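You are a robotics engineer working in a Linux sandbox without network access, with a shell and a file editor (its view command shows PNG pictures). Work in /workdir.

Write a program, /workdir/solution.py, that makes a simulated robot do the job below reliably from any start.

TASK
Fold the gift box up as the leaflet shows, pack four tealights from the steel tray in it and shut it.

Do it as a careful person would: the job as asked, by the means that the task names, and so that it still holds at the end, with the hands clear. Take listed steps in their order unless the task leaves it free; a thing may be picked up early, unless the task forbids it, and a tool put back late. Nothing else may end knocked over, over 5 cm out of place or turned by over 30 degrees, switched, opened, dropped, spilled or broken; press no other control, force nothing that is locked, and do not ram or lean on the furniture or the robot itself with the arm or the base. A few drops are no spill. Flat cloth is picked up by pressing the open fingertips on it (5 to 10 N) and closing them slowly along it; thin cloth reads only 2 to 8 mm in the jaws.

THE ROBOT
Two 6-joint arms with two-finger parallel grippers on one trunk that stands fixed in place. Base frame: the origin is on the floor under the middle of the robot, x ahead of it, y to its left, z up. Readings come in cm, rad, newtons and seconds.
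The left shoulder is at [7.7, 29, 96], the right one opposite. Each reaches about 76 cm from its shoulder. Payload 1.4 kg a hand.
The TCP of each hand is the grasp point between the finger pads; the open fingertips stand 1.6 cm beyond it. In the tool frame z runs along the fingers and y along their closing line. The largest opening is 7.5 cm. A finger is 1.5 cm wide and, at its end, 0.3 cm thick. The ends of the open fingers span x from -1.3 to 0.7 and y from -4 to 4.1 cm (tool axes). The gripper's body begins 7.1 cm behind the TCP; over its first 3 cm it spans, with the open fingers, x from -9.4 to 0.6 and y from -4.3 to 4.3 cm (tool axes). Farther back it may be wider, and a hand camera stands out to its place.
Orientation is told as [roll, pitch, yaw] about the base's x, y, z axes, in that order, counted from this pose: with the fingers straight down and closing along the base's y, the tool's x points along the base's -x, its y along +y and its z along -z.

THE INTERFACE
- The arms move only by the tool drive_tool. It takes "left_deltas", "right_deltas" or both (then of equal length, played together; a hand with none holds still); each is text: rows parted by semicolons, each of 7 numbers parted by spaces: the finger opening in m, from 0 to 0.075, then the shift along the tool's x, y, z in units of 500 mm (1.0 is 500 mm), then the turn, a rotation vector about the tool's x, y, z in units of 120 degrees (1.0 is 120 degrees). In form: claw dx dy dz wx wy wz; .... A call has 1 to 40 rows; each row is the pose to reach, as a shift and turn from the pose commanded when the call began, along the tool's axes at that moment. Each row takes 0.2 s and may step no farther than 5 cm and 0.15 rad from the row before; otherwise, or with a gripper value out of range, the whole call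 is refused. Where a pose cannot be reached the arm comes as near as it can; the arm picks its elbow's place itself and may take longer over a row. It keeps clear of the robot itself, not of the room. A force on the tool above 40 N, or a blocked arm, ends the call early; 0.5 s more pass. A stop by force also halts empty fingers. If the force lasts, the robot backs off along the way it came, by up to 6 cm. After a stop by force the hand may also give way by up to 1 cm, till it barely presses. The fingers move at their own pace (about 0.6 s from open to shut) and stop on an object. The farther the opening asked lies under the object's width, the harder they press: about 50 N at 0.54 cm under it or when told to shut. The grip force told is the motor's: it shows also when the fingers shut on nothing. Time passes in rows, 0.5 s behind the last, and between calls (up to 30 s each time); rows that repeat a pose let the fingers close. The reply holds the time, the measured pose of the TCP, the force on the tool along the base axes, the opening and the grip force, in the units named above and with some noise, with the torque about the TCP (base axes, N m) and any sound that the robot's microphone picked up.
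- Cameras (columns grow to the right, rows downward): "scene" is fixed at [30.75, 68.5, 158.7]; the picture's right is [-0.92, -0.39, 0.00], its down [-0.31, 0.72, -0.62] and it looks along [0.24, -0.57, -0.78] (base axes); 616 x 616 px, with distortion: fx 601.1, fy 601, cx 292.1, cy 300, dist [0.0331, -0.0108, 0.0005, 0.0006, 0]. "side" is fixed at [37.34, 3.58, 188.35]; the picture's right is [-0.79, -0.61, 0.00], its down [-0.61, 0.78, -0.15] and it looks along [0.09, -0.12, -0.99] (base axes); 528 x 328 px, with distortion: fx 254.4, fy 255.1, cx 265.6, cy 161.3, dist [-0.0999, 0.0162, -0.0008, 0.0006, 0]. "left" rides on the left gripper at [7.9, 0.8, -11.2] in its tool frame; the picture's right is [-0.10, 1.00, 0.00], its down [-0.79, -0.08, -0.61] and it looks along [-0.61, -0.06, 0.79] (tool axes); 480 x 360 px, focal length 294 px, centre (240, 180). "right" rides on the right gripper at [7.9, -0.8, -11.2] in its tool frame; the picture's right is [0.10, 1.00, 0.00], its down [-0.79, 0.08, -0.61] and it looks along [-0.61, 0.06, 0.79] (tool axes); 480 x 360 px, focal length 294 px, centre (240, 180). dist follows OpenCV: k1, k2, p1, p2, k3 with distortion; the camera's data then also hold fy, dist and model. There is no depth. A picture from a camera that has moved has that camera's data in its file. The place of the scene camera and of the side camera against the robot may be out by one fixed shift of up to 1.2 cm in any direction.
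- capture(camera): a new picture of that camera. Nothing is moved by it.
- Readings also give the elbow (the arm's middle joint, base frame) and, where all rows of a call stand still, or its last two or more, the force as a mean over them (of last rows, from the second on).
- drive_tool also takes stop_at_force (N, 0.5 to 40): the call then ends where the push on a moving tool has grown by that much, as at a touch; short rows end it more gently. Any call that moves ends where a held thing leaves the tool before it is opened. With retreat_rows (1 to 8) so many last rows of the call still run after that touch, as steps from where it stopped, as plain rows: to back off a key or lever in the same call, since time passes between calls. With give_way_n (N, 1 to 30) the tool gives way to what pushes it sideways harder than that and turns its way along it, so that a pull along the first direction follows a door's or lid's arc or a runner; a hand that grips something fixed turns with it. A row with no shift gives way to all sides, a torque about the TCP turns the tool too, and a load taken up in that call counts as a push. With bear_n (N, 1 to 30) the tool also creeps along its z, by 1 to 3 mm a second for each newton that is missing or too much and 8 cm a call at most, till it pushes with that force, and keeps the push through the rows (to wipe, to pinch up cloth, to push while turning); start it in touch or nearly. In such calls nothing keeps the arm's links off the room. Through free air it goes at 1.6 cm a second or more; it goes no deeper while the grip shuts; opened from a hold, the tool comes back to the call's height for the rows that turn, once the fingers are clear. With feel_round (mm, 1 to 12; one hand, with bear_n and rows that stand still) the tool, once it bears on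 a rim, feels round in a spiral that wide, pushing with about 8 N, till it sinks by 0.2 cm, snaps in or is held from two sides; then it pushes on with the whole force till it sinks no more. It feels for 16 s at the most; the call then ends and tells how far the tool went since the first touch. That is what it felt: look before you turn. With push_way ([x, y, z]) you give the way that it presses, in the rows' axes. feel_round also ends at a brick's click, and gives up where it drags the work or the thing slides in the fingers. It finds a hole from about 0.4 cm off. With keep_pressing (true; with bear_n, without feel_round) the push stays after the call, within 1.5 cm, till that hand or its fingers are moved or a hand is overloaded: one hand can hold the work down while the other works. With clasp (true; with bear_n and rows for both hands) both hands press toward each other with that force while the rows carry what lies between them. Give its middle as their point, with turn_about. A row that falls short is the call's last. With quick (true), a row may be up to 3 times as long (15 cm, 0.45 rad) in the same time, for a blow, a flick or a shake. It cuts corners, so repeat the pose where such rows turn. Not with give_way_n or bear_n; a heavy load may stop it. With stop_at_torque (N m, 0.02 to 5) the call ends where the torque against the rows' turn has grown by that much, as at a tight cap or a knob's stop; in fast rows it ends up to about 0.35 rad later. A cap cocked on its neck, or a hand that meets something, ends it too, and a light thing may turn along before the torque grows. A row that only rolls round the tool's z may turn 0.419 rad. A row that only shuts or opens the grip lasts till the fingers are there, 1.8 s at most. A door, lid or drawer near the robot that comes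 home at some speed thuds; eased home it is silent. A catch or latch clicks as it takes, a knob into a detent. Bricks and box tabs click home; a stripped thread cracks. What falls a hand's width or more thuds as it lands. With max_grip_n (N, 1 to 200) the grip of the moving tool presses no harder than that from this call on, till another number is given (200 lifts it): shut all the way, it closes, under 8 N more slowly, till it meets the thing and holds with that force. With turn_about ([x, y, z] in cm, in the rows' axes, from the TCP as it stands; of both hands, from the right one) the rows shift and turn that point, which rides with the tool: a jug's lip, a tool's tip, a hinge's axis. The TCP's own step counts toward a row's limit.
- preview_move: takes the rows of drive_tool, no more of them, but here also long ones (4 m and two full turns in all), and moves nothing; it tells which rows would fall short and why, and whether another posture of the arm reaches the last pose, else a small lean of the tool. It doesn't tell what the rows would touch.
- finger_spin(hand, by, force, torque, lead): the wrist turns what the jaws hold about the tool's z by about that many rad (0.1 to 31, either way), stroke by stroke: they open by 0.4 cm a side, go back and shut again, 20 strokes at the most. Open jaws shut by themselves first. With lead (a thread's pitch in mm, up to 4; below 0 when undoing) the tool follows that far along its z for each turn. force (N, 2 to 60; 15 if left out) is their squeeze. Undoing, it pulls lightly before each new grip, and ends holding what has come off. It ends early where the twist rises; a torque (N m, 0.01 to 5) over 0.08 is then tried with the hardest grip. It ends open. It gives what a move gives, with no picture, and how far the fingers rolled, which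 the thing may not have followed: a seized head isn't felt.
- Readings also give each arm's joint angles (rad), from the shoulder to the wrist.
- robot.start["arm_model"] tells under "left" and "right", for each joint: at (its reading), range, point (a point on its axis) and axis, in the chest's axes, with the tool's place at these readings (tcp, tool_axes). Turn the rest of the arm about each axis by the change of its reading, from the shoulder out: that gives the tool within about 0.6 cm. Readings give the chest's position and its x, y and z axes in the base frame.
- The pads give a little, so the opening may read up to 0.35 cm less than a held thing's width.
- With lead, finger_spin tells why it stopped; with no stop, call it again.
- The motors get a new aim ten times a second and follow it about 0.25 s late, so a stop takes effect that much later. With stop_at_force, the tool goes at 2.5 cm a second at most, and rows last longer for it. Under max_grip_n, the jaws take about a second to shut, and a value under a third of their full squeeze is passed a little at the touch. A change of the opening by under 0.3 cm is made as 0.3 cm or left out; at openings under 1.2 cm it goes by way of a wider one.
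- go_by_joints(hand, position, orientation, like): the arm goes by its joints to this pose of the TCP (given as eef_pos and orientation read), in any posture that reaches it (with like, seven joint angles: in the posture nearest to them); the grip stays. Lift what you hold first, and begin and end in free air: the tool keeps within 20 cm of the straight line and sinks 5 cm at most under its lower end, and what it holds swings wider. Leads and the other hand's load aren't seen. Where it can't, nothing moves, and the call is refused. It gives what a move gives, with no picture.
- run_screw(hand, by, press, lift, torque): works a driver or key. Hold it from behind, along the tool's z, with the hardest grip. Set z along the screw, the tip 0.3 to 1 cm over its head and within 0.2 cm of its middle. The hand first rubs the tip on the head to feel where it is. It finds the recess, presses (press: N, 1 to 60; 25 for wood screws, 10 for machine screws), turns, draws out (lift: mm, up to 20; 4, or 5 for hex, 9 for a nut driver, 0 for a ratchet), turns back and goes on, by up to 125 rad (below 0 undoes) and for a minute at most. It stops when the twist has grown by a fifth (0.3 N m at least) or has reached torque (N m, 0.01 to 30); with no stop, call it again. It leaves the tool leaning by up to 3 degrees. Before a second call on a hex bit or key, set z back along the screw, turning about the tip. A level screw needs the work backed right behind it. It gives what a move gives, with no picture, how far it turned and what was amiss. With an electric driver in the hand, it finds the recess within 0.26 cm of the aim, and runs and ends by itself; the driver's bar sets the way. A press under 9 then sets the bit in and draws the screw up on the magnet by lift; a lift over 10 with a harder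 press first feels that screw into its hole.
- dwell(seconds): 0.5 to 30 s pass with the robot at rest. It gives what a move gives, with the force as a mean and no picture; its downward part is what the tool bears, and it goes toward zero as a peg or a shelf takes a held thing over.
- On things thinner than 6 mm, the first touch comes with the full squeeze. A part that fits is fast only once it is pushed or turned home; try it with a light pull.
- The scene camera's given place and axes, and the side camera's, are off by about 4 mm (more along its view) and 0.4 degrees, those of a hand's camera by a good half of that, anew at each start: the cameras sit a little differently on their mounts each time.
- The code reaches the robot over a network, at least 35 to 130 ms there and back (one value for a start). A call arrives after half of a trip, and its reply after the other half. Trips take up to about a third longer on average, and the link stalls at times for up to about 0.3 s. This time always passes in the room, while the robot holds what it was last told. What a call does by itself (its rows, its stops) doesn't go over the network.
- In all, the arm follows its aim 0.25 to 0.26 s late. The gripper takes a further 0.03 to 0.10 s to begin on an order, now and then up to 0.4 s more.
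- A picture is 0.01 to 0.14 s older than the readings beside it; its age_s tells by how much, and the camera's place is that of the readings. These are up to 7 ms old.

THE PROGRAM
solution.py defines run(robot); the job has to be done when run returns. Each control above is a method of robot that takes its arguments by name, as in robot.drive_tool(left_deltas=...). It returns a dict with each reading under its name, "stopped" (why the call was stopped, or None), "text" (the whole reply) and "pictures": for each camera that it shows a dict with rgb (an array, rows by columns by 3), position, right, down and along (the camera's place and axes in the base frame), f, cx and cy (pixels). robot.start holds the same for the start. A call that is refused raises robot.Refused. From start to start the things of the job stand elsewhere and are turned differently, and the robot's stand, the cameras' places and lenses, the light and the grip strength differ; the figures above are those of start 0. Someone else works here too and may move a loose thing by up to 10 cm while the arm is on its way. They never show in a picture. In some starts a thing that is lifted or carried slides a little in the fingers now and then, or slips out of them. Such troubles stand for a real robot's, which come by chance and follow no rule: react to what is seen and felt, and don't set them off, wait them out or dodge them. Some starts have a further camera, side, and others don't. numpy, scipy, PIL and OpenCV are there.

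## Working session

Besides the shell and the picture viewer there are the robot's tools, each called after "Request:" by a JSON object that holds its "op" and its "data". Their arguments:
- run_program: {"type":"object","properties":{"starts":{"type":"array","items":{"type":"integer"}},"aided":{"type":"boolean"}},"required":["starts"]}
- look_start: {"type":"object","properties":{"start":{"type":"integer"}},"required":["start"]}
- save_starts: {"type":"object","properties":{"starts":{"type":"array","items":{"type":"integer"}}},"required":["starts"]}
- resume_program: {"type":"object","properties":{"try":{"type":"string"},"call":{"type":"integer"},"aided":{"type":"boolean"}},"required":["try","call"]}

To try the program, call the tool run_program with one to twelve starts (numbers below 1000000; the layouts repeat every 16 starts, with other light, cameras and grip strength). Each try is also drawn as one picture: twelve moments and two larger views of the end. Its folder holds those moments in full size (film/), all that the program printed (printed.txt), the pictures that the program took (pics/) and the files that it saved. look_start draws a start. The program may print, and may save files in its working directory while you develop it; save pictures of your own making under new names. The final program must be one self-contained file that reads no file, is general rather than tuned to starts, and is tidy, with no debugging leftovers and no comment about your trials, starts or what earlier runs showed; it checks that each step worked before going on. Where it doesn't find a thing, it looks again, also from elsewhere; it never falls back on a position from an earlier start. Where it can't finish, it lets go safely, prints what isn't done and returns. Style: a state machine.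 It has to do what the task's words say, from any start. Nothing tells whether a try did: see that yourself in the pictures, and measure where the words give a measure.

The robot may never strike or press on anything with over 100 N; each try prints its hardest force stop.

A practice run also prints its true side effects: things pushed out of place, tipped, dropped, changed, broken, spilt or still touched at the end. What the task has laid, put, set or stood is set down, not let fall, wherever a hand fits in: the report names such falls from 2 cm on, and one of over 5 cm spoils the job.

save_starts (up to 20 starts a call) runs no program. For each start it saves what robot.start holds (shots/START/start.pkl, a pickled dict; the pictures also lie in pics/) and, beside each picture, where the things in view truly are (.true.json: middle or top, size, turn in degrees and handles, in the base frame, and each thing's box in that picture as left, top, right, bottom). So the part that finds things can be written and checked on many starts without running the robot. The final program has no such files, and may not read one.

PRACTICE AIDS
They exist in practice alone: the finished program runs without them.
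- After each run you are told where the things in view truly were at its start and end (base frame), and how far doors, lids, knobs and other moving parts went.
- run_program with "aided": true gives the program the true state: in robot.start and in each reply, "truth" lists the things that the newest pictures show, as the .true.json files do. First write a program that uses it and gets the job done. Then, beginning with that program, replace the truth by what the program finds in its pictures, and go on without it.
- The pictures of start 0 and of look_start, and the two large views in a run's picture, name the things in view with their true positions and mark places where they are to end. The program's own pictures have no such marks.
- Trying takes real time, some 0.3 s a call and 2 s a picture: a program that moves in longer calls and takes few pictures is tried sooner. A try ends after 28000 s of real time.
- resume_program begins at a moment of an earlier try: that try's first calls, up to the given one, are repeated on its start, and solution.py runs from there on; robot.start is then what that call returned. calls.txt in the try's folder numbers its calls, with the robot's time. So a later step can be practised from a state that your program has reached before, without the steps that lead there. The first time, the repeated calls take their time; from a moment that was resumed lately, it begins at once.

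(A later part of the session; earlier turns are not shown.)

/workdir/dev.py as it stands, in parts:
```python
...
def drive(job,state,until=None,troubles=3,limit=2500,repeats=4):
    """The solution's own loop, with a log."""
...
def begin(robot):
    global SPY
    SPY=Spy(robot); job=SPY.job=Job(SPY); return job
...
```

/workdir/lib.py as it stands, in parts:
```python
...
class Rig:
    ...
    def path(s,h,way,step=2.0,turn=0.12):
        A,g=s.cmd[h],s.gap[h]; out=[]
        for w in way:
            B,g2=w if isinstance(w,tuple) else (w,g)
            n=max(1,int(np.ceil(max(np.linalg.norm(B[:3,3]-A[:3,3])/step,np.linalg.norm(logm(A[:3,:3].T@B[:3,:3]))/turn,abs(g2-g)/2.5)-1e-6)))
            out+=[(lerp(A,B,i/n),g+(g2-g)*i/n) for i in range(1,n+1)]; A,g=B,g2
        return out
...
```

```bash
cd /workdir && ls runs/120_start62/ && sed -n '272,410p' runs/120_start62/calls.txt | cut -c1-170 && cat runs/120_start62/printed.txt | head -30
```

```text
calls.txt
film
film.png
pics
printed.txt
solution.py
272 450.4 s drive_tool
273 451.2 s drive_tool
274 452.3 s drive_tool
275 453.3 s drive_tool
276 454.3 s drive_tool
277 455.5 s drive_tool
278 456.3 s drive_tool
279 461.9 s drive_tool
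280 464.3 s drive_tool
281 466.1 s drive_tool
282 467.5 s drive_tool
283 468.4 s drive_tool
284 474.0 s drive_tool
285 476.4 s drive_tool
286 478.2 s drive_tool
287 479.4 s drive_tool
288 480.2 s drive_tool
289 481.4 s drive_tool
290 483.4 s drive_tool
291 485.4 s drive_tool
292 486.6 s drive_tool
293 487.4 s drive_tool
294 488.6 s drive_tool
295 491.0 s drive_tool
296 492.8 s drive_tool
297 494.6 s drive_tool
298 495.4 s go_by_joints
299 495.5 s capture
300 496.7 s drive_tool
301 496.8 s capture
302 501.0 s drive_tool
303 501.9 s go_by_joints
304 503.0 s drive_tool
305 503.1 s capture
306 505.7 s drive_tool
307 506.5 s drive_tool
308 508.7 s drive_tool
309 509.7 s drive_tool
310 510.7 s drive_tool
311 511.7 s drive_tool
312 513.2 s drive_tool
313 514.0 s drive_tool
314 514.8 s drive_tool
315 515.6 s drive_tool
316 516.6 s drive_tool
317 517.8 s drive_tool
318 518.7 s drive_tool
319 519.9 s drive_tool
320 520.7 s drive_tool
321 521.9 s drive_tool
322 523.9 s drive_tool
323 525.9 s drive_tool
324 527.1 s drive_tool
325 527.9 s drive_tool
326 528.9 s drive_tool
327 530.7 s drive_tool
328 532.1 s drive_tool
329 533.2 s drive_tool
330 534.0 s drive_tool
331 535.2 s drive_tool
332 537.6 s drive_tool
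333 539.4 s drive_tool
334 540.6 s drive_tool
335 541.4 s drive_tool
336 542.8 s drive_tool
337 545.2 s drive_tool
338 547.0 s drive_tool
339 548.8 s drive_tool
340 549.6 s go_by_joints
341 549.7 s capture
342 550.9 s drive_tool
343 551.0 s capture
344 555.6 s drive_tool
345 556.8 s go_by_joints
346 557.6 s drive_tool
347 559.0 s drive_tool
348 559.8 s drive_tool
349 560.6 s drive_tool
350 561.6 s drive_tool
351 562.6 s drive_tool
352 563.4 s drive_tool
353 564.2 s drive_tool
354 565.0 s drive_tool
355 567.6 s drive_tool
356 567.7 s capture
357 571.2 s drive_tool
358 571.3 s capture
359 573.7 s drive_tool
360 575.5 s drive_tool
361 577.3 s drive_tool
362 578.4 s go_by_joints
363 579.6 s go_by_joints
364 579.6 s capture
365 579.7 s capture
366 580.0 s capture
367 580.1 s capture
368 582.8 s go_by_joints
369 583.9 s go_by_joints
370 584.7 s drive_tool
371 584.8 s capture
372 586.8 s drive_tool
373 587.6 s drive_tool
374 590.2 s drive_tool
375 592.4 s drive_tool
376 593.3 s drive_tool
377 594.0 s drive_tool
378 596.0 s drive_tool
379 596.1 s capture
380 597.8 s go_by_joints
381 599.2 s drive_tool
382 599.3 s capture
383 601.4 s drive_tool
384 603.2 s drive_tool
385 604.1 s go_by_joints
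386 605.5 s go_by_joints
387 606.8 s drive_tool
388 608.1 s drive_tool
389 609.0 s drive_tool
390 609.9 s drive_tool
391 611.0 s drive_tool
392 611.7 s drive_tool
393 612.5 s drive_tool
394 613.4 s drive_tool
395 616.0 s drive_tool
396 616.1 s capture
397 619.3 s drive_tool
398 619.4 s capture
399 621.8 s drive_tool
400 623.6 s drive_tool
401 625.4 s drive_tool
402 626.5 s go_by_joints
403 627.6 s go_by_joints
404 627.7 s capture
405 627.8 s capture
406 627.9 s capture
407 628.0 s capture
408 631.0 s go_by_joints
409 632.4 s go_by_joints
410 633.7 s drive_tool
Trouble in roll front wall: the box is not where it was
Trouble in roll front wall: the box is not where it was
Trouble in roll front wall: the box is not where it was
Trouble in roll front wall: the box is not where it was
Trouble in roll front wall: the box is not where it was
Trouble in roll front wall: the box is not where it was
Trouble in roll front wall: the box is not where it was
Trouble in roll front wall: the box is not where it was
Trouble in roll front wall: the box is not where it was
Not done: roll front wall and what follows (the box is not where it was).
```

```bash
cd /workdir && cat src/e_arms.py
```

```text
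# ---------------------------------------------------------------- moving the arms

STIFFNESS = np.array([80, 80, 80, 12, 10, 10.0])  # of the joints, N m per rad
DEAD_BAND = np.array([0.007, 0.024, 0.0165, 0.021, 0.021, 0.015])  # from their friction, rad
SAG = np.array([0, 0.0045, 0.002, 0, 0, 0])  # under the arm's weight, rad
WRIST, CAMERA = np.array([(-4.4, 0, -18.3), (7.9, 0, -12.8)])  # seen from the fingertips
NEAR_LIMIT, RIGHT_LIMIT = 25, -36  # for the wrist: the chest is in the way, and maybe a shelf
CHEST = 21, 100  # the camera has to be farther out than this x, or above this z


class Stop:
    """A place on a hand's way: the tip's pose, the opening, and the force to push with
    at a point that lies `aside` along the fingers' closing line."""

    def __init__(self, tip, gap=None, force=(0, 0, 0), speed=2.5, aside=0.0):
        self.tip, self.gap, self.speed = tip, gap, speed
        self.force = np.r_[force, np.cross(aside * tip[:3, 1], force)]


class Arm:
    """Turns ways of the true fingertips into commands that allow for the joints' offsets,
    friction and softness."""

    def __init__(self, hand, chain, belief, reply):
        self.hand, self.chain, self.belief = hand, chain, belief
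        self.read(reply)
        self.gap = self.opening
        self.start_from(self.joints)

    def start_from(self, q):
        self.command, self.aim, self.astray = self.chain.tip(q), q, False
        self.lead, self.force, self.extra = np.zeros((3, 6))

    def recount(self, going_on=False):
        """After a move that was cut short, the robot counts from about where the hand stands."""
        if not going_on:
            self.start_from(self.joints)
            self.gap = self.gap if self.squeeze > 3 else self.opening
        self.command, self.astray = self.chain.tip(self.joints), True

    def read(self, reply):
        self.joints = np.array(reply[self.hand + "_joint angles"])[JOINTS]
        self.opening = reply[self.hand + "_finger_gap"]
        self.squeeze = reply[self.hand + "_grip_force"]

    @property
    def tip(self):
        return self.belief.true_tip(self.hand, self.joints)

    @property
    def aimed_tip(self):
        return self.belief.true_tip(self.hand, self.aim)

    def solve(self, tip, near=None):
        """The joint readings at which the true fingertips stand at a pose."""
        offsets, tip = self.belief.offsets(self.hand), shift(*-self.belief.arm_shift(self.hand)) @ tip
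        low, high = self.chain.limits.T + [np.maximum(offsets, 0) + 0.06, np.minimum(offsets, 0) - 0.06]
        # Pressing with an upright hand takes some spare travel of the wrist, unless it points back.
        backward = -tip[:3, 2] @ rz(self.bearing(tip[:3, 3]))[:, 0]
        low[2] = 0.7 + offsets[2]
        high[3] = min(1.46, np.interp(backward, (0.2, 0.45), (1.42, 1.51)) + offsets[3])
        start = self.chain.guess(tip) if near is None else near + offsets
        return self.chain.solve(tip, start, low, high) - offsets

    def posture(self, tip):
        """The joint readings for a pose, and how far short of it they fall."""
        q = self.solve(tip)
        distance, angle = apart(tip, self.belief.true_tip(self.hand, q))
        return q, distance + 10 * angle

    def bearing(self, point):
        return azimuth(point - self.chain.points[0])

    def radius(self, point):
        return np.linalg.norm((point - self.chain.points[0])[:2])

    def awkwardness(self, *tips):
        total = 0
        for tip in tips:
            q, shortfall = self.posture(tip)
            total += (shortfall + 0.3 * abs(q[5]) + 0.004 * (self.radius(tip[:3, 3]) - 36) ** 2
                      + np.maximum(0, (NEAR_LIMIT, RIGHT_LIMIT) - apply(tip, WRIST)[:2]).sum())
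        return total

    def reaching(self, point, lean, offset=shift(), back=0):
        """A pose at a point, with the camera toward the shoulder as far as it and the wrist have room,
        also when the hand is drawn `back` by so much."""
        def tip(turn, more):
            return pose(attitude(bearing - turn, lean + more), point) @ offset

        def cost(way):
            wrist, (x, _, z) = apply(tip(*way), (WRIST, CAMERA - (0, 0, back)))
            return (max(0, RIGHT_LIMIT - wrist[1]) + max(0, min(CHEST[0] - x, CHEST[1] - z))
                    + 0.002 * way[0] + 0.05 * way[1])

        bearing = self.bearing(point)
        return tip(*min(product(range(0, 91, 10), (0, 4, 8, 12)), key=cost))

    def viewpoint(self, point, distance):
        """A pose from which the hand's camera sees a point well clear of the fingers."""
        return self.reaching(point, np.clip(3 * (self.radius(point) - 42), 0, 35),
                             shift(distance * sin(23) - 7.9, 0, 12.8 - distance * cos(23)))

    def steps(self, stops):
        """Joint aims, openings and forces, one for each row."""
        tip, q, gap, force, steps = self.aimed_tip, self.aim, self.gap, self.force, []
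        for stop in stops:
            end_gap = gap if stop.gap is None else stop.gap
            distance, angle = apart(tip, stop.tip)
            count = int(np.ceil(max(distance / stop.speed, angle / min(0.13, 0.1 * stop.speed),
                                    abs(end_gap - gap) / 2.5,
                                    np.linalg.norm(stop.force[:3] - force[:3]) / 4, 0.1) - 0.05))
            for i in range(1, count + 1):
                share = i / count
                q = self.solve(between(tip, stop.tip, share), q)
                steps.append((q, gap + share * (end_gap - gap), force + share * (stop.force - force)))
            tip, gap, force = stop.tip, end_gap, stop.force
        return steps

    def command_for(self, q, lead, force):
        torque = self.chain.jacobian(q).T @ (force + self.extra) / 100
        low, high = self.chain.limits.T + [[0.005], [-0.005]]
        return self.chain.tip(np.clip(q + lead - SAG + torque / STIFFNESS, low, high))

    def commands(self, steps):
        """Lead each joint by its dead band in the way that it has to go."""
        rows, lack = [], (self.aim - self.joints) * (not self.force.any())
        for q, gap, force in steps:
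            rate = np.clip((q - self.aim + lack) / 0.003, -1, 1)
            self.lead = rate * DEAD_BAND + (1 - np.abs(rate)) * self.lead * 0.7
            lack = 0.6 * lack
            self.aim, self.gap, self.force = q, gap, force
            rows.append((self.command_for(q, self.lead, force), gap))
        return rows

    def text_for(self, rows):
        """The rows (tip pose, opening) as drive_tool takes them."""
        origin, lines = TIP @ inverse(self.command), []
        for self.command, gap in rows:
            delta = origin @ self.command @ inverse(TIP)
            numbers = np.r_[np.clip(gap, 0, 7.5) / 100, delta[:3, 3] / 50,
                            rotation_vector(delta[:3, :3]) / np.radians(120)]
            lines.append(" ".join(f"{n:.6f}" for n in numbers))
        return "; ".join(lines)

    def insist(self, limit):
        """Push harder from now on, by what would take up the tip's lag."""
        jacobian = self.chain.jacobian(self.joints)[:3]
        softness = jacobian / STIFFNESS @ jacobian.T / 100
        extra = self.extra[:3] + 0.5 * np.linalg.solve(softness, (self.aimed_tip - self.tip)[:3, 3])
        self.extra[:3] = extra * limit / max(limit, np.linalg.norm(extra))

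    def correction(self):
        """A row that takes up what the joints still lack of their aims."""
        lack = self.aim - self.joints
        onward = np.sign(lack) * np.maximum(np.sign(lack) * self.lead + np.abs(lack), DEAD_BAND)
        self.lead = np.where(np.abs(lack) > 0.003, np.clip(onward, -2 * DEAD_BAND, 2 * DEAD_BAND),
                             0.5 * self.lead)
        return [(self.command_for(self.aim, self.lead, self.force), self.gap)]


class Stopped(Failed):
    """A move that the robot cut short."""


class Body:
    """The robot: both arms and the cameras."""

    def __init__(self, robot):
        self.robot = robot
        start = robot.start
        chest = pose(np.array(start["chest axes"]).T, start["chest position"])
        chains = {hand: Chain(start["arm_model"][hand], chest) for hand in HANDS}
        self.belief = Belief(chains)
        self.arms = {hand: Arm(hand, chains[hand], self.belief, start) for hand in HANDS}
        self.fixed_cameras = [name for name in start["pictures"] if name not in HANDS]
        self.clicks = 0

    def call(self, control, **arguments):
        reply = getattr(self.robot, control)(**arguments)
        self.clicks += sum(sounds.count("click") for sounds in re.findall(r"heard: (.*)", reply["text"]))
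        if "left_joint angles" in reply:
            for arm in self.arms.values():
                arm.read(reply)
        return reply

    def view(self, name):
        picture = self.call("capture", camera=name)["pictures"][name]
        return View(name, picture, {hand: arm.joints for hand, arm in self.arms.items()},
                    {hand: arm.opening for hand, arm in self.arms.items()})

    def wait(self, seconds):
        self.call("dwell", seconds=seconds)

    def play(self, rows, through=True, **options):
        """Send rows (tip pose, opening) for one hand or both, split where they step too far."""
        length = max(len(r) for r in rows.values())
        rows = {hand: r + r[-1:] * (length - len(r)) for hand, r in rows.items()}
        last = {hand: self.arms[hand].command for hand in rows}
        fine = {hand: [] for hand in rows}
        to_tcp = inverse(TIP)
        for i in range(length):
            spans = [apart(last[hand] @ to_tcp, rows[hand][i][0] @ to_tcp) for hand in rows]
            parts = int(max(max(d / 4.7, a / 0.147) for d, a in spans)) + 1
            for hand in rows:
                tip, gap = rows[hand][i]
                fine[hand] += [(between(last[hand], tip, (k + 1) / parts), gap) for k in range(parts)]
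                last[hand] = tip
        count = len(next(iter(fine.values())))
        for done in range(0, count, 40):
            reply = self.call("drive_tool", **options, **{
                hand + "_deltas": self.arms[hand].text_for(fine[hand][done:done + 40]) for hand in fine})
            stop = reply["stopped"] or ""
            shortfalls = [float(cm) + 10 * float(rad) for cm, rad in
                          re.findall(r"short by ([\d.]+) cm and ([\d.]+) rad", reply["text"])]
            if not stop and not shortfalls:
                continue
            if through and "held thing left" in stop:
                rest = min(done + int(re.search(r"row (\d+)", stop)[1]), count - 1)
            else:
                rest = count if stop or max(shortfalls) > 3 else done + 40
            for hand in HANDS if stop else fine:
                self.arms[hand].recount(going_on=hand in fine and rest < count)
            if rest < count:
                return self.play({hand: fine[hand][rest:] for hand in fine}, through, **options)
            if stop or max(shortfalls) > 3:
                raise Stopped(stop or "out of reach")

    def move(self, hand, *stops, **options):
        self.move_both({hand: stops}, **options)

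    def move_both(self, ways, **options):
        self.play({hand: self.arms[hand].commands(self.arms[hand].steps(stops))
                   for hand, stops in ways.items()}, **options)

    def trace(self, hand, *ways, limit=4):
        """Go along one list of stops after the other, pushing harder where the hand lags."""
        arm = self.arms[hand]
        for stops in ways:
            self.move(hand, *stops)
            arm.insist(limit)
        arm.extra = np.zeros(6)

    def grip(self, hand, gap, force=200):
        """Move the fingers alone, and wait until they are there."""
        arm = self.arms[hand]
        arm.gap = gap
        self.play({hand: [(arm.command, gap)]}, max_grip_n=force)

    def settle(self, hand, tolerance=0.25, tries=2):
        """Bring a hand that is in free air to where it was sent."""
        arm = self.arms[hand]
        for _ in range(tries):
            if apart(arm.tip, arm.aimed_tip)[0] < tolerance:
                break
            self.play({hand: arm.correction()})

    def swing(self, hand, tip):
        """Go by the joints; this also makes the robot's own aim known again."""
        arm = self.arms[hand]
        q = arm.solve(tip)
        tcp = arm.chain.tip(q) @ inverse(TIP)
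        angles = Rotation.from_matrix(tcp[:3, :3] @ FINGERS_DOWN).as_euler("xyz")
        reply = self.call("go_by_joints", hand=hand, position=tcp[:3, 3].tolist(),
                          orientation=angles.tolist(), like=np.insert(q, 2, 0).tolist())
        if reply["stopped"]:
            for arm in self.arms.values():
                arm.recount()
            raise Stopped(reply["stopped"])
        arm.start_from(q)


OUTER, MIDDLE, INNER = -1, 0, 1  # of the two fingers, across a crease


class Section:
    """A hand that works in the upright plane across a crease, its fingers closing in that plane:
    x runs inward from the crease, z up from the table."""

    def __init__(self, arm, hinge, along=0.0, samples=((0, 0), (0, -35)), aside=0.0):
        """`samples` are pairs of x and lean that the hand will have to reach. It stands `aside`
        toward its camera, to keep the fingers' sloping sides off a wall."""
        self.arm, self.hinge, self.along, self.aside = arm, hinge, along, aside
        costs = {}
        for self.yaw in (90, -90):
            costs[self.yaw] = arm.awkwardness(*[self.stop((x, 1), lean).tip for x, lean in samples])
        self.yaw = min(costs, key=costs.get)
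        self.awkwardness = costs[self.yaw]

    @property
    def frame(self):
        panel = PANELS[self.hinge]
        inward = np.cross(panel.axis, [0, 0, 1])
        origin = panel.pivot * [1, 1, 0] + np.abs(panel.axis) * self.along
        return self.arm.belief.box @ pose(rz(azimuth(inward)), origin)

    @property
    def sense(self):
        return -np.sign(self.yaw)

    @property
    def lean(self):
        return np.degrees(np.arcsin(self.sense * self.arm.tip[2, 1]))

    def stop(self, point, lean=0.0, finger=MIDDLE, gap=0.0, force=(0, 0), speed=2.5,
             opening=None, share=1.0):
        """One finger at a point, the hand leaning outward. `opening` is asked for instead of
        `gap` to squeeze; with a `share` under 1 the other finger bears part of the force."""
        x, z = np.asarray(point) - finger * gap / 2 * np.array([cos(lean), sin(lean)])
        frame = self.frame
        tip = frame @ pose(ry(-lean) @ attitude(self.yaw), (x, self.aside * self.sense, z))
        return Stop(tip, gap if opening is None else opening, frame[:3, :3] @ [force[0], 0, force[1]],
                    speed, finger * self.sense * share * gap / 2)

    def lookout(self, side):
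        """A viewpoint clear of a standing wall that leans to one side of the crease, as far as is easy."""
        stops = {lean: self.stop((3.3 * side, 8.5), -side * lean, gap=7.5 * (side == INNER))
                 for lean in (0, 12, 24)}
        return stops[min(stops, key=lambda lean: self.arm.awkwardness(stops[lean].tip) - 0.05 * lean)]

    def where(self, finger):
        """Where a finger has got to."""
        tip = inverse(self.frame) @ self.arm.tip
        return apply(tip, (0, finger * self.sense * self.arm.opening / 2, 0))[[0, 2]]
```

```bash
cd /workdir && cat src/g_packing.py
```

```text
    # -- the lid

    def back_angles(self):
        angles = self.belief.angles
        return angles["back"], angles["lid"]

    def expect_back(self, *pairs):
        self.belief.guesses = [{"back": back, "lid": lid} for back, lid in pairs]
        self.belief.expect_shift(0.6, 2)

    def lid_section(self, hand):
        return Section(self.arms[hand], "back", samples=[(-8, 0), (-8, 30), (3, 30)])

    def stop_front(self, hand):
        """Stand shut fingers before the front wall, so that the box cannot slide that way."""
        cut = Section(self.arms[hand], "front", samples=[(0, 18), (0, 35)])
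        self.approach(hand, cut.stop((-3, 12), 10).tip, 0)
        self.look(hand)
        self.move(hand, cut.stop((-2.5, 8), 35), cut.stop((-2, 3), 35), cut.stop((-0.6, 3), 35, speed=1))
        self.holding.add(hand)
        return cut

    def lift_by_wing(self, hand):
        """Start the back wall's crease, so that the lid's end stays off the table. The wing is taken
        near the lid's own crease, which then has the shorter lever and does not give first."""
        belief, arm, (back, lid) = self.belief, self.arms[hand], self.back_angles()
        other = next(a for a in self.arms.values() if a is not arm)
        taken = belief.arm_spheres(other.hand, other.joints)
        most = np.clip(85 - lid, 45, 58)

        def grasp(hinge, fin, lag, lift):
            """On a wing, with the back wall at `lift`; the hand lags behind the lid's turn."""
            side = side_of(hinge)
            wing = panel_poses(belief.box, {**belief.angles, "back": lift, "lid": lid})[hinge]
            point = apply(wing, (side * (PANELS["wing+"].pivot[0] + 1.9), 18.5, CARD / 2))
            turn = rx(lift + lid - lag * lift / most) @ ry(side * (90 - belief.angles[hinge])) @ attitude(fin)
            return pose(belief.box[:3, :3] @ turn, point)

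        def cost(way):
            tips = [grasp(*way, lift) for lift in (back, most / 2, most)]
            room = clearance(belief.arm_spheres(hand, arm.solve(tips[-1])), taken)
            return arm.awkwardness(*tips) + 0.03 * way[2] - 2 * min(room, 4)

        way = min(product(WINGS, (90, -90), (20, 32, 44)), key=cost)

        def stop(lift, gap=0):
            return Stop(grasp(*way, lift), gap, speed=1.2)

        self.approach(hand, backed_off(stop(back), 9).tip, 4)
        self.look(hand)
        self.expect_back((16, lid), (back, lid), (30, lid + 3), (0, lid + 20))
        self.move(hand, backed_off(stop(back, 4), 7), backed_off(stop(back, 4), 4), stop(back, 4))
        self.settle(hand)
        self.grip(hand, 0, 12)
        with suppress(Stopped):  # the other arm may bar the last of the way
            self.trace(hand, *[[stop(lift - 8), stop(lift)] for lift in np.linspace(back, most, 4)[1:]], limit=3)
        self.wait(3)
        self.move(hand, *[stop(lift) for lift in np.linspace(most, 26, 3)[1:]])
        self.grip(hand, 4, 12)
        self.move(hand, backed_off(stop(26, 4), 7))
        self.approach(hand, self.lid_section(hand).stop((-19, 19), 10).tip, 7.5)
        self.look(hand)

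    def sweep_lid(self, hand):
        """Slide a finger under the lid's end and sweep the back wall upright."""
        cut = self.lid_section(hand)
        self.approach(hand, cut.stop((-19, 19), 10).tip, 7.5)
        self.look(hand)
        back, lid = self.back_angles()
        x, z = on_lid(back, lid, LID)
        low = max(0.5, z - 2.5)
        self.expect_back((42, 11), (back, lid), (30, 5), (55, 20), (60, 40))
        self.move(hand, *[cut.stop(point, lean, OUTER, 7.5, speed=speed) for point, lean, speed in (
            ((x - 4, z + 7), 44, 3), ((x - 2.5, low), 50, 1.5), ((x + 2, low), 50, 1.5))])
        way = ((back + 10, 8, 50, 14.3), (max(back + 15, 35), 11, 50, 14), (55, 12, 50, 13.8),
               (75, 14, 48, 13.5), (88, 24, 45, 13.2), (90, 36, 42, 13))
        self.move(hand, *[cut.stop(on_lid(b, l, along), lean, OUTER, 7.5, 0.5 * heading(b + l + 90), 2)
                          for b, l, lean, along in way])
        self.wait(1.5)
        self.move(hand, cut.stop(on_lid(80, 22, 13), 45, OUTER, 7.5, speed=2),
                  cut.stop(on_lid(55, 15, 13.5), 48, OUTER, 7.5, speed=2),
                  cut.stop(on_lid(55, 15, 13.5) + [-11, 2], 50, OUTER, 7.5), cut.stop((-21, 22), 15, gap=7.5))
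        self.look(hand)

    def close_lid(self, hand, front):
        """One hand, astride the back corner, brings the lid down. The other, which waits in the
        section `front`, folds the flap in and stays at the rim as a shoehorn for it."""
        belief, helper, cut = self.belief, front.arm.hand, self.lid_section(hand)

        def astride(back, lid, push=0.0, speed=1.5, off=0.0):
            lean = np.interp(back + lid, (65, 90, 120, 157, 180), (50, 42, 38, 34, 14))
            inward = heading(back + lid + 90)
            off += CARD / 2 + 0.35 * max(0, inward @ [cos(lean), sin(lean)])
            point = on_lid(back, lid, np.interp(back + lid, (157, 180), (6.3, 6.9)), off)
            return cut.stop(point, lean, INNER, 7.5, push * inward, speed)

        def at_flap(lid, flap, offset, push=0.0, speed=1.2):
            x, z = on_panels([90, lid, flap], [WALL, LID, FLAP], 0)
            return front.stop(np.array([2 * HALF_LENGTH - x, z]) - offset, 18, force=(push, 0), speed=speed)

        def at_rim(x, z, push=0.0):
            return front.stop((x, z), 22, force=(push, 0), speed=0.8)

        back, lid = self.back_angles()
        upright = max(lid + 10, 25)
        self.parked.discard(hand)
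        self.move(hand, cut.stop((-23, 15), 38, gap=7.5))
        self.expect_back((50, 50), (45, 15), (65, 55), (55, 30), (90, 90), (80, 75))
        self.move(hand, astride(back, lid, speed=2.5, off=3), astride(back, lid, off=0.5),
                  astride((back + 90) / 2, (lid + upright) / 2, 1), astride(90, upright, 1))
        self.move(hand, *[astride(90, fold, 2) for fold in np.linspace(upright, 67, 4)[1:]])
        self.settle(hand)
        self.move(helper, front.stop((-3, 3), 35), front.stop((-4, 8.5), 18))
        self.settle(helper)
        belief.guesses = [{"lid": fold} for fold in (64, 54, 74)]
        belief.expect_angle("back", 90, 1)
        belief.loosen(3, "flap")
        self.look(helper)
        lid, flap = belief.angles["lid"], belief.angles["flap"]
        self.expect_back((90, 92), (50, 55), (80, 75), (65, 55), (90, 80), (45, 25))
        belief.expect_angle("flap", 70, 12)
        self.move(helper, at_flap(lid, flap, (1.3, 1.1)), at_flap(lid, flap, (0.3, 1.0), 1),
                  *[at_flap(lid, fold, (0.3, 1.0), 3) for fold in np.linspace(flap, 100, 4)[1:]])
        self.move_both({hand: [astride(90, 72, 4, 0.5)], helper: [at_flap(69, 103, (0.3, 1.0), 4, 0.8)]})
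        self.move_both({hand: [astride(90, 79, 6, 0.5)], helper: [at_rim(1.3, 5.0, 4)]})
        self.move(hand, astride(90, 88, 13, 0.5))
        self.wait(1)
        self.move_both({hand: [astride(90, 90, 10, 0.5)], helper: [at_rim(0.4, 6.0), at_rim(-2.5, 6.2)]})
        self.wait(1.5)
        self.move(hand, astride(90, 90), astride(90, 90, off=2.5),
                  cut.stop((-3, 14), 25, gap=7.5), cut.stop((-16, 22), 15, gap=7.5))
        self.move(helper, front.stop((-5, 12), 18))
        self.holding.discard(helper)
        self.look(helper)

    def push_box(self, hand, distance):
        """Push the shut box to the robot's left, with two fingers on its wall."""
        belief = self.belief

        def stop(travel, height, speed=2.5):
            yaw = azimuth(belief.box[:3, 1] * np.sign(belief.box[1, 1]))
            point = belief.box[:3, 3] + rz(yaw) @ [travel - HALF_LENGTH - 1.3, 0, height]
            return Stop(pose(attitude(yaw, 25), point), 7.5, speed=speed)

        self.approach(hand, stop(-3, 13).tip, 7.5)
        self.look(hand)
        goal = shift(*(stop(distance, 0).tip - stop(0, 0).tip)[:2, 3]) @ belief.box
        self.move(hand, stop(-2, 9), stop(-2, 2.8), stop(distance, 2.8, 1), stop(distance - 2, 2.8),
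                  stop(distance - 3, 13))
        belief.expect_box(goal, 1.0, 4)
        self.look(hand)

    # -- the tray and the tealights

    def tealights(self, view, height=None, overturned=False):
        self.belief.see_fingertips(view)
        find = view.find_overturned if overturned else view.find_tealights
        return find(self.belief.camera(view)[0], self.belief.table + WAX if height is None else height)

    def see_tray(self, hand):
        """Whether the tray shows in the hand's camera, near where it is believed to be."""
        view = self.view(hand)
        self.belief.see_fingertips(view)
        found = find_tray(view, self.belief.camera(view)[0], self.tray, self.belief.table)
        if found is not None:
            self.tray = found
        return found is not None

    def locate_tray(self, hand):
        """Look at the tray from above, if need be from several sides."""
        for aside in ((0, 0, 0), (0, 8, 0), (0, -8, 0), (-7, 0, 0)):
            self.approach(hand, self.arms[hand].viewpoint(self.tray[:3, 3] + aside, 40), 0)
            if self.see_tray(hand):
                return
        raise Failed("the tray is not to be seen")

    def slide_tray(self, hand, goal):
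        """Take the tray by the middle of one side of its rim and slide it to a place."""
        arm, tray = self.arms[hand], self.tray
        grasps = [pose(rz(side)) @ pose(attitude(fin, lean), (TRAY_HALF - 0.3, 0, 0))
                  for side, fin, lean in product((0, 90, 180, 270), (90, -90), (0, 15, 30))]
        grasp = min(grasps, key=lambda grasp: arm.awkwardness(tray @ grasp, goal @ grasp) + 3 * grasp[2, 2])
        self.approach(hand, tray @ grasp @ shift(3, 0, -15), 0)
        if self.see_tray(hand) and apart(self.tray, tray)[0] > 3:
            raise Failed("the tray is not where it was")
        start = Stop(self.tray @ grasp, 4.5, speed=1)
        self.move(hand, backed_off(start, 8), backed_off(start, 3))
        self.settle(hand)
        self.move(hand, start, raised(start, -1.5, 0.5))
        level = shift(z=arm.tip[2, 3] + 0.2 - start.tip[2, 3])
        start, end = Stop(level @ start.tip, 4.5), Stop(level @ goal @ grasp, 0, speed=2)
        self.move(hand, start)
        self.grip(hand, 0)
        if not 0.07 < arm.opening < 0.9:
            raise Failed("the tray's rim is not between the fingers")
        if self.tray_home is None:
            self.tray_home = self.tray
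        try:
            self.move(hand, end)
            self.settle(hand)
        finally:
            self.tray = inverse(level) @ arm.tip @ inverse(grasp)
        self.grip(hand, 3.5)
        self.move(hand, backed_off(Stop(end.tip), 10))

    def holds_tealight(self, hand):
        arm = self.arms[hand]
        return arm.gap == 0 and 1.5 < arm.opening < 5.6 and arm.squeeze > 3

    def over(self, hand, point, height, gap, speed=2.5):
        point = np.r_[point[:2], self.belief.table + height]
        return Stop(self.arms[hand].reaching(point, 28), gap, speed=speed)

    def take_tealight(self, hand, light, overturned=False):
        """Go down on a tealight, looking at it twice on the way, and anew if it has been moved."""
        depth = 2.3 if overturned else 1.2  # down to its widest part

        def before(distance, speed=2.5):
            tip = self.arms[hand].reaching(light - (0, 0, depth), 28, shift(-0.3), back=11)
            return Stop(tip @ shift(z=-distance), 6.5, speed=speed)

        looks = 0
        for _ in range(5):
            self.move(hand, before((11, 4.5)[looks], 3))
            seen = self.tealights(self.view(hand), overturned=overturned)
            if not seen:
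                raise Failed("the tealight is not where it was")
            nearest = min(seen, key=lambda point: np.linalg.norm(point - light))
            looks, light = (looks + 1) * int(np.linalg.norm(nearest - light) < 2.5), nearest
            if looks == 2:
                break
        else:
            raise Failed("the tealight does not keep its place")
        self.move(hand, before(3), before(0, 1.2))
        self.settle(hand)
        self.taken_from = light
        self.grip(hand, 0, 12)
        if not self.holds_tealight(hand):
            raise Failed("the fingers have missed the tealight")

    def turn_tealight_over(self):
        """Pass it from the right hand to the left one, which takes it from the other side."""
        middle = np.array([45, -12, self.belief.table + 16])
        giver, taker = (Stop(pose(rx(turn), middle) @ pose(attitude(yaw, 28), (0, 0, -depth)) @ shift(-0.3), gap)
                        for turn, yaw, depth, gap in ((98, -90, 0, 0), (-82, 0, 1.9, 7.5)))
        lifted = Stop(shift(z=middle[2] - self.arms["right"].tip[2, 3]) @ self.arms["right"].aimed_tip)
        self.move("right", lifted, self.over("right", middle, 16, 0), giver, through=False)
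        self.settle("right")
        self.parked.discard("left")
        self.swing("left", backed_off(taker, 12).tip)
        self.move("left", backed_off(taker, 8), backed_off(taker, 3), backed_off(taker, 0, 1))
        self.settle("left")
        self.grip("left", 0, 12)
        if self.holds_tealight("left"):
            self.grip("right", 7.5)
            self.move("right", backed_off(Stop(giver.tip), 8))
            self.park("right")
            self.move("left", self.over("left", middle, 16, 0), through=False)
        else:
            self.grip("left", 7.5)
            self.move("left", backed_off(taker, 12))
            raise Failed("the left hand has missed the tealight")

    def set_tealight(self, hand, place):
        """Carry the tealight just over the walls and stand it at a place on the box's floor."""
        arm, belief = self.arms[hand], self.belief
        self.carry_tealight(hand, apply(belief.box, place))
        view = self.look(hand)
        offsets = [point - arm.tip[:3, 3] for point in self.tealights(view, arm.tip[2, 3] + 1.3)]
        offset = min(offsets + [np.full(3, 9.0)], key=np.linalg.norm)
        self.stand_tealight(hand, apply(belief.box, place) - offset * (np.linalg.norm(offset[:2]) < 2))

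    def carry_tealight(self, hand, point):
        here = Stop(self.arms[hand].aimed_tip, 0)
        self.move(hand, raised(here, self.belief.table + 8 - here.tip[2, 3]), self.over(hand, point, 8, 0, 3),
                  through=False)

    def stand_tealight(self, hand, point):
        self.move(hand, self.over(hand, point, 6.8, 0), self.over(hand, point, 3.4, 0), through=False)
        self.settle(hand)
        self.move(hand, self.over(hand, point, 0.4, 0, 1), through=False)
        if self.arms[hand].tip[2, 3] > self.belief.table + 2.6:
            raise Failed("something is under the tealight")
        self.grip(hand, 6.2)
        self.move(hand, self.over(hand, point, 11, 6.2))
```

```bash
cd /workdir && cat src/c_pictures.py && cat off.py
```

```text
# ---------------------------------------------------------------- pictures

# Kinds of edges: card before the table, card before card, the dark cut face, and a crease.
FREE, BACKED, CUT, CREASE = range(4)
TWIN_CREASES = [NAMES.index("rim"), NAMES.index("inner")]  # too close together to be told apart


class View:
    """A picture with its lens, and the arm readings that go with it."""

    def __init__(self, name, picture, joints, gaps):
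        self.name, self.joints, self.gaps, self.slot = name, joints, gaps, 0
        self.rgb = picture["rgb"]
        axes = np.c_[picture["right"], picture["down"], picture["along"]]
        self.told = pose(Rotation.from_matrix(axes).as_matrix(), picture["position"])
        self.focal = np.array([picture["f"], picture.get("fy", picture["f"])])
        self.centre = np.array([picture["cx"], picture["cy"]]) - 0.5
        self.dist = picture.get("dist")
        light = np.log(cv2.GaussianBlur(self.rgb.astype(np.float32), (0, 0), 0.7) + 8)
        # Red over blue, red over green and brightness, all as logarithms.
        self.tones = np.dstack([light[..., 0] - light[..., 2], light[..., 0] - light[..., 1],
                                light.mean(-1)])
        self.card = self.card_tone()
        self.grid = np.dstack(np.mgrid[3:self.rgb.shape[0]:6, 3:self.rgb.shape[1]:6][::-1])
        self.arms = np.zeros(self.rgb.shape[:2], np.float32)  # 1 where the robot is in the way

    def card_tone(self):
        tones = self.tones.reshape(-1, 3)[::7]
        warm, red, bright = tones.T
        brown = (warm > 0.25) & (warm < 0.85) & (red > 0.08) & (red < 0.33) & (bright > 4.3)
        if brown.sum() < 30:
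            return np.array([0.48, 0.18, 5.0])
        tone = np.array([np.percentile(warm[brown], 70, method="nearest"), 0, 0])
        for _ in range(3):
            tone = np.median(tones[brown & (np.abs(warm - tone[0]) < 0.09)], 0)
        return tone

    def is_card(self, tones, margin=0.15):
        warm, red, bright = np.moveaxis(tones - self.card, -1, 0)
        return (warm > -margin) & (warm < 0.35) & (np.abs(red - 0.02) < 0.11) & (bright > -1.3)

    def card_or_table(self, tones):
        """1 for card, -1 for anything else that is as bright, 0 for what is dark."""
        return np.where(self.is_card(tones), 1.0, -1.0 * (tones[..., 2] > self.card[2] - 0.4))

    def is_grey(self, tones):
        warm, _, bright = np.moveaxis(tones - self.card, -1, 0)
        return (bright < -0.45) & (warm < -0.15)

    def distortion(self, xy):
        k1, k2, p1, p2, k3 = self.dist
        x, y = xy[..., 0], xy[..., 1]
        r = np.minimum(x * x + y * y, 3.0)
        gain = k1 * r + k2 * r ** 2 + k3 * r ** 3
        return np.stack([x * gain + 2 * p1 * x * y + p2 * (r + 2 * x * x),
                         y * gain + p1 * (r + 2 * y * y) + 2 * p2 * x * y], -1)

    def project(self, camera, points):
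        local = apply(inverse(camera), points)
        xy = local[..., :2] / np.maximum(local[..., 2:], 1e-3)
        if self.dist is not None:
            xy = xy + self.distortion(xy)
        return np.where(local[..., 2:] > 1, xy * self.focal + self.centre, -1e4)

    def rays(self, camera, pixels):
        seen = xy = (np.asarray(pixels, float) - self.centre) / self.focal
        if self.dist is not None:
            for _ in range(8):
                xy = seen - self.distortion(xy)
        return xy @ camera[:3, :2].T + camera[:3, 2]

    def inside(self, pixels, margin=4):
        size = np.array(self.rgb.shape[1::-1])
        return ((pixels > margin) & (pixels < size - 1 - margin)).all(-1)

    def sample(self, pixels, layer=None):
        pixels = pixels.astype(np.float32)
        return cv2.remap(self.tones if layer is None else layer, pixels[..., 0], pixels[..., 1],
                         cv2.INTER_LINEAR, borderMode=cv2.BORDER_REPLICATE)

    def chart(self, camera, grid):
        """The tones at a grid of points, and which of those lie in the picture."""
        pixels = self.project(camera, grid)
        return self.sample(pixels), self.inside(pixels)

    def card_edges(self, camera, poses):
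        """The card's edges and creases that should show: points, pixels, outward normals in the
        picture, panel indices, kinds, and pixels per cm."""
        parts = [(apply(poses[name], panel.samples), panel.tangents @ poses[name][:3, :3].T,
                  np.tile(poses[name][:3, 2], (len(panel.samples), 1)), panel.on_crease,
                  np.full(len(panel.samples), i)) for i, (name, panel) in enumerate(PANELS.items())]
        parts = [np.concatenate(part) for part in zip(*parts)]
        shown = self.inside(self.project(camera, parts[0]), 6)
        points, tangents, faces, creased, index = (part[shown] for part in parts)
        sight, outward = points - camera[:3, 3], np.cross(tangents, faces)
        scales = self.focal[0] / (sight @ camera[:3, 2])
        facing = -(sight * outward).sum(1) / np.linalg.norm(np.cross(sight, tangents), axis=1)
        from_above = (sight * faces).sum(1) < 0
        cut = ~creased & (facing * CARD * scales > 1.6)
        height = np.select([cut, creased & from_above], [0.5, 1], from_above != (facing > 0))
        points = points + faces * CARD * height[:, None]
        pixels = self.project(camera, points)
        along = self.project(camera, points + 0.05 * tangents) - pixels
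        along /= np.linalg.norm(along, axis=1)[:, None] + 1e-9
        normals = np.c_[-along[:, 1], along[:, 0]] * np.where(from_above, 1, -1)[:, None]
        steps = np.array([np.where(cut, 0, np.where(creased, -0.3 * scales, -1)),
                          np.full(len(cut), 2.5), np.full(len(cut), 5.0)])
        probes = (pixels + steps[..., None] * normals).reshape(-1, 2)
        hit, depth = (a.reshape(3, -1) for a in first_hits(poses, camera[:3, 3], self.rays(camera, probes)))
        kinds = np.select([
            (hit[0] != index) | (depth[0] < self.focal[0] / scales - 1.5),
            cut & (hit[1] != PARENTS[index]) & ((hit[2] < 0) | (depth[2] > depth[0] + 0.6) | (hit[2] == index)),
            (hit[1] < 0) & (hit[2] < 0),
            (hit[1] >= 0) & (hit[2] >= 0) & (depth[1] > depth[0] + 2),
            creased & from_above & (hit[2] == PARENTS[index]) & (scales > 6) & ~np.isin(index, TWIN_CREASES)],
            [-1, CUT, FREE, BACKED, CREASE], -1)
        keep = kinds >= 0
        if keep.any():
            keep &= self.sample(pixels[None], self.arms)[0] < 0.5
        return [a[keep] for a in (points, pixels, normals, index, kinds, scales)]

    def find_edges(self, pixels, normals, kinds, scales, reach):
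        """How far along its normal each edge is found, and whether it is found."""
        steps = np.arange(-reach - 12, reach + 12.01, 0.5)
        lines = pixels[:, None] + steps[:, None] * normals[:, None]
        along = (np.c_[-normals[:, 1], normals[:, 0]] * np.clip(0.15 * scales, 0.75, 3)[:, None])[:, None]
        strips = np.array([self.sample(lines + k * along) for k in (-2, -1, 0, 1, 2)])
        tones, free = strips.mean(0), self.sample(lines, self.arms) < 0.5
        bends = np.abs(strips[:3, ..., 2] - 2 * strips[1:4, ..., 2] + strips[2:, ..., 2]).mean(0)
        rows, middle = np.arange(len(pixels))[:, None], np.arange(24, len(steps) - 24)

        def at(offset, layer=tones):
            return layer[rows, middle + np.round(2 * np.reshape(offset, (-1, 1))).astype(int)]

        near, far, change = (at(-3) + at(-2)) / 2, (at(3) + at(2)) / 2, at(1) - at(-1)
        onto_table = self.is_card(near) & (near[..., 0] - far[..., 0] > 0.1)
        width = np.clip(np.where(kinds == CUT, 0.27, 0.45) * scales, 2.5, 12)
        before, after = at(-width), at(width)
        dip = (np.minimum(before, after) - (at(-width / 3) + at(0) + at(width / 3)) / 3)[..., 2]
        flutes = (sum(at(width * k / 6, bends) for k in range(-2, 3)) / 5
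                  - np.maximum(at(-width, bends), at(width, bends)) - 0.04)
        score = at(0, free) * np.choose(kinds[:, None], [
            onto_table * (np.maximum(change[..., 2], -0.5 * change[..., 2]) + 0.5 * (near - far)[..., 0]
                          - 0.3 * change[..., 0]),
            (self.is_card(near) & self.is_card(far)) * np.abs(change[..., 2]) * 1.4,
            (self.is_card(before) | self.is_card(after)) * (0.6 * np.maximum(dip, 0) + 1.5 * np.maximum(flutes, 0)),
            (self.is_card(before) & self.is_card(after) & (dip < 0.3)) * dip * 3])
        steps = steps[middle]
        best = np.argmax(score * (1 - 0.4 * (steps / reach) ** 2), 1)
        peak = np.clip(best, 1, len(steps) - 2)
        a, b, c = (score[rows[:, 0], peak + k] for k in (-1, 0, 1))
        fine = np.clip(0.5 * (c - a) / np.maximum(2 * b - a - c, 1e-6), -0.5, 0.5)
        return steps[peak] + 0.5 * fine, (best == peak) & (b > 0.1)

    def on_level(self, camera, pixels, height):
        """Where the pixels' rays meet a level plane."""
        rays = self.rays(camera, pixels)
        return camera[:3, 3] + rays * (height - camera[2, 3]) / np.minimum(rays[..., 2:], -0.05)

    def pink(self):
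        warm, red, _ = np.moveaxis(self.tones, -1, 0)
        return (red > 0.4) & (red > warm + 0.03)

    def discs(self, mask, camera, height):
        """The round patches of a mask, as if they lay at that height: middles, and the two radii."""
        labels, _ = ndimage.label(mask)
        for i, window in enumerate(ndimage.find_objects(labels)):
            pixels = np.argwhere(labels[window] == i + 1)[:, ::-1] + (window[1].start, window[0].start)
            if len(pixels) >= 6:
                points = self.on_level(camera, pixels, height)
                radii = 2 * np.sqrt(np.maximum(np.linalg.eigvalsh(np.cov(points[:, :2].T)), 0))
                filled = len(pixels) / (4 * np.pi * np.sqrt(max(np.linalg.det(np.cov(pixels.T)), 1e-3)))
                if radii[0] > 0.65 * radii[1] and filled > 0.75:
                    yield points.mean(0), radii, filled

    def find_tealights(self, camera, height):
        """The middles of pale discs of wax in pink rings, the wax lying at that height."""
        wax = ndimage.binary_fill_holes(self.pink()) & ~self.pink()
        return [self.ranged(camera, middle) for middle, radii, _ in self.discs(wax, camera, height)
                if 0.8 < radii.mean() < 2.0]

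    def find_overturned(self, camera, height):
        """The same points of tealights that lie on their wax, and so are pink all over."""
        return [middle + (0, 0, 1.1) for middle, radii, filled in self.discs(self.pink(), camera, height - 1.1)
                if 1.9 < radii[0] < 2.9 and filled > 0.9]

    def ranged(self, camera, middle):
        """From near by, the width of a disc of wax tells best how far along the line of sight it lies."""
        sight = middle - camera[:3, 3]
        if np.linalg.norm(sight) > 32:
            return middle
        across, steps = np.cross([0, 0, 1], sight), np.linspace(-2, 2, 161)
        line = self.project(camera, middle + steps[:, None] * across / np.linalg.norm(across))
        green = self.sample(line[None], self.rgb[..., 1].astype(np.float32))[0]
        wax, ring = np.median(green[np.abs(steps) < 1]), np.median(green[np.abs(steps) > 1.6])
        pale = np.clip(2 * (green - ring) / max(wax - ring, 1) - 0.5, 0, 1)
        share = WAX_WIDTH / (np.maximum(pale, np.abs(steps) < 0.8).sum() * 0.025)
        return camera[:3, 3] + sight * share if abs(share - 1) < 0.1 else middle

    def find_fingertip(self, expected):
        """The end of a dark finger that enters the picture from below, or None."""
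        left, top = np.round(expected).astype(int) - 16
        bright = self.tones[top:top + 40, left:left + 33, 2]
        dark, ground = np.percentile(bright[-6:], 20), np.median(bright[:8])
        if ground - dark < 0.7 or bright[:5].min() < ground - 0.35:
            return None
        labels, _ = ndimage.label(np.exp(bright) < (np.exp(dark) + np.exp(ground)) / 2)
        rows, columns = np.nonzero(labels == np.bincount(labels[-1][labels[-1] > 0]).argmax())
        end = columns[rows <= rows.min() + 3]
        if np.ptp(end) > 13:
            return None
        return np.array([left + end.mean(), top + rows.min() - 0.5])


# ---------------------------------------------------------------- finding shapes on the table

CELL = 0.5  # the side of a chart's cell
TRAY_SIZE, TRAY_HALF, TRAY_RIM, TRAY_FLOOR = (17.0, 19.0), 9.0, 1.2, 0.4
WAX, WAX_WIDTH = 2.1, 2.81  # of a tealight: how high over the table its wax lies, and how wide


def level_grid(middle, half, height):
    steps = np.arange(-round(half / CELL), round(half / CELL) + 1) * CELL
    x, y = np.meshgrid(middle[0] + steps, middle[1] + steps)
    return np.dstack([x, y, np.full_like(x, height)])


def stencil(polygons, half):
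    """A chart that is 1 inside the polygons; their origin is its middle."""
    cells = round(half / CELL)
    chart = np.zeros((2 * cells + 1, 2 * cells + 1), np.float32)
    for polygon in polygons:
        corners = np.round((np.clip(polygon, -200, 200) / CELL + cells) * 8).astype(np.int32)
        cv2.fillConvexPoly(chart, corners, 1.0, shift=3)
    return chart


def best_match(pairs, turns):
    """The shift and turn at which patterns agree best with their charts, and how well."""
    scores = 0
    for chart, pattern in pairs:
        middle = (len(pattern) // 2,) * 2
        scores = scores + np.array([cv2.matchTemplate(chart.astype(np.float32), cv2.warpAffine(
            pattern, cv2.getRotationMatrix2D(middle, -float(turn), 1), pattern.shape), cv2.TM_CCORR)
            for turn in turns])
    k, row, column = np.unravel_index(scores.argmax(), scores.shape)
    return (np.array([column, row]) - scores.shape[1] // 2) * CELL, turns[k], scores.max()


def find_tray(view, camera, near, table):
    """The pose of a rim of the tray's size, turned by under 45 degrees from `near`, or None."""
    tones, shown = view.chart(camera, level_grid(near[:2, 3], 28, table + TRAY_RIM))
    if shown.sum() < 500:
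        return None
    card = view.is_card(tones) & (tones[..., 2] > view.card[2] - 0.3)
    plain = np.median(tones[shown & (~card | card[shown].all()) & (tones[..., 2] >= np.median(tones[shown, 2]))], 0)
    odd = np.linalg.norm((tones - plain) / (0.12, 0.08, 0.6), axis=-1) * ~card
    rough = cv2.morphologyEx(tones[..., 2], cv2.MORPH_GRADIENT, np.ones((2, 2), np.uint8)) / 0.3
    steel = (np.minimum(odd, 1) + np.minimum(rough, 1)) / 2 - 0.5
    corners = np.array([(1, 1), (-1, 1), (-1, -1), (1, -1)])
    inside, outline, around = (stencil([corners * (np.array(TRAY_SIZE) / 2 + grown)], 16)
                               for grown in (-1.1, -0.1, 0.9))
    pattern = (outline - inside) / (outline - inside).sum() - (around - outline) / (around - outline).sum()
    offset, turn, score = best_match([(steel * shown, pattern)], np.arange(0, 180, 2))
    turn += 90 * round((azimuth(near[:, 0]) - turn) / 90)
    found = pose(rz(turn), [*near[:2, 3] + offset, table + TRAY_FLOOR])
    return found if score > 0.16 else None
"""Offline: a picture of an unaided try, fitted from the true end state."""
import sys,json,glob,pickle; sys.path.insert(0,'/workdir')
import dev; from dev import *
st=pickle.load(open('/workdir/shots/3/start.pkl','rb'))
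class R: start=st
def load(run,n):
    p=glob.glob('/workdir/runs/%s/pics/%03d_*.png'%(run,n))[0]; name=p.split('_')[-1][:-4]
    pic=json.load(open(p[:-3]+'json')); pic['rgb']=cv2.imread(p)[:,:,::-1].copy(); job=Job(R()); joints={h:a.joints for h,a in job.arms.items()}
    joints['left']=job.arms['left'].solve(pose(attitude(0),(30,42,98))); joints['right']=job.arms['right'].solve(pose(attitude(0),(30,-35,98)))
    v=View(name,pic,joints,{'left':4,'right':7})
    if name in HANDS:
        v0=View(name,st['pictures'][name],None,None); a=job.arms[name]; mount=inverse(a.chain.tip(a.joints))@v0.told
        joints[name]=a.solve(v.told@inverse(mount))
    return job,v
def setup(job,box,angles):
    b=job.belief; b.x[3]=74; b.cov[3,3]=.3**2; b.reset(b.PLACE,[box[0],box[1],np.radians(box[2])],[.5,.5,.03])
    for h,a in angles.items(): b.expect_angle(h,a,3)
if __name__=='__main__':
    A={'front':89.5,'rim':80,'inner':99,'side+':89,'side-':91,'front ear+':89,'front ear-':89,'back ear+':85,'back ear-':84,'wing+':97,'wing-':97,'flap':57,'back':0,'lid':0}
    for n in (705,694,700):
        job,v=load('120_start67',n); setup(job,(37.6,6.8,180),A); c0=v.card.copy(); ok=job.belief.see(v); print(n,ok,c0,v.card,dev.FITS[-2:])
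    job,v=load('120_start67',705)
    for x,y in ((200,170),(20,150),(240,100),(350,100),(100,190)): print((x,y),v.tones[y,x])
    for n in (692,694):
        job,v=load('120_start69',n); print(n,[(m.round(1),r.round(2),round(f,2)) for m,r,f in v.discs(v.pink(),v.told,75)])
    print(v.tones[100:170:6,255])
```

```bash
cd /workdir && cat > exp121.py <<'E'
import sys; sys.path.insert(0,'/workdir')
import dev; from dev import *
def run(robot):
    job=dev.begin(robot)
    dev.drive(job,job.find_things,until='fold_back_ears',troubles=3,repeats=4,limit=640)
E
cp exp121.py solution.py; ls runs/120_start62/pics | grep png | tr '\n' ' ' | cut -c1-2500; python - <<'E'
import cv2,glob,numpy as np
ps=[p for p in sorted(glob.glob('/workdir/runs/120_start62/pics/*.png')) if 255<int(p.split('/')[-1][:3])<400 and p[-8:-4] in('left','ight')]
ims=[]
for p in ps:
    im=cv2.imread(p); cv2.putText(im,p.split('/')[-1],(5,20),0,0.7,(0,0,255),2); ims.append(cv2.resize(im,(400,300)))
while len(ims)%4: ims.append(ims[0]*0)
cv2.imwrite('/workdir/v/a.png',np.vstack([np.hstack(ims[i:i+4]) for i in range(0,len(ims),4)]))
E
```

```text
000_left.png 000_right.png 000_scene.png 000_side.png 004_scene.png 005_side.png 006_left.png 007_right.png 012_right.png 015_right.png 032_right.png 036_left.png 039_left.png 041_left.png 055_left.png 057_left.png 070_left.png 073_left.png 077_left.png 088_left.png 092_left.png 094_left.png 096_left.png 107_left.png 109_left.png 119_left.png 121_left.png 134_left.png 136_left.png 146_left.png 148_left.png 152_left.png 163_left.png 166_left.png 168_left.png 170_left.png 178_left.png 180_left.png 185_right.png 191_left.png 205_left.png 208_left.png 212_left.png 226_left.png 228_left.png 237_left.png 239_left.png 250_left.png 252_left.png 257_left.png 271_left.png 273_left.png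 277_left.png 297_left.png 299_left.png 302_left.png 341_left.png 343_left.png 347_left.png 385_left.png 387_left.png 400_left.png 402_left.png 409_scene.png 410_side.png 411_left.png 412_right.png 416_right.png 424_right.png 427_right.png 442_left.png 444_left.png 450_scene.png 451_side.png 452_left.png 453_right.png 457_right.png 471_left.png 473_left.png 480_scene.png 481_side.png 482_left.png 483_right.png 487_right.png 502_left.png 504_left.png 510_scene.png 511_side.png 512_left.png 513_right.png 517_right.png 531_left.png 533_left.png 539_scene.png 540_side.png 541_left.png 542_right.png 546_right.png 559_left.png 561_left.png 567_scene.png 568_side.png 569_left.png 570_right.png 574_right.png 588_left.png 590_left.png 596_scene.png 597_side.png 598_left.png 599_right.png 603_right.png 617_left.png 619_left.png 625_scene.png 626_side.png 627_left.png 628_right.png 632_right.png 638_left.png 
```

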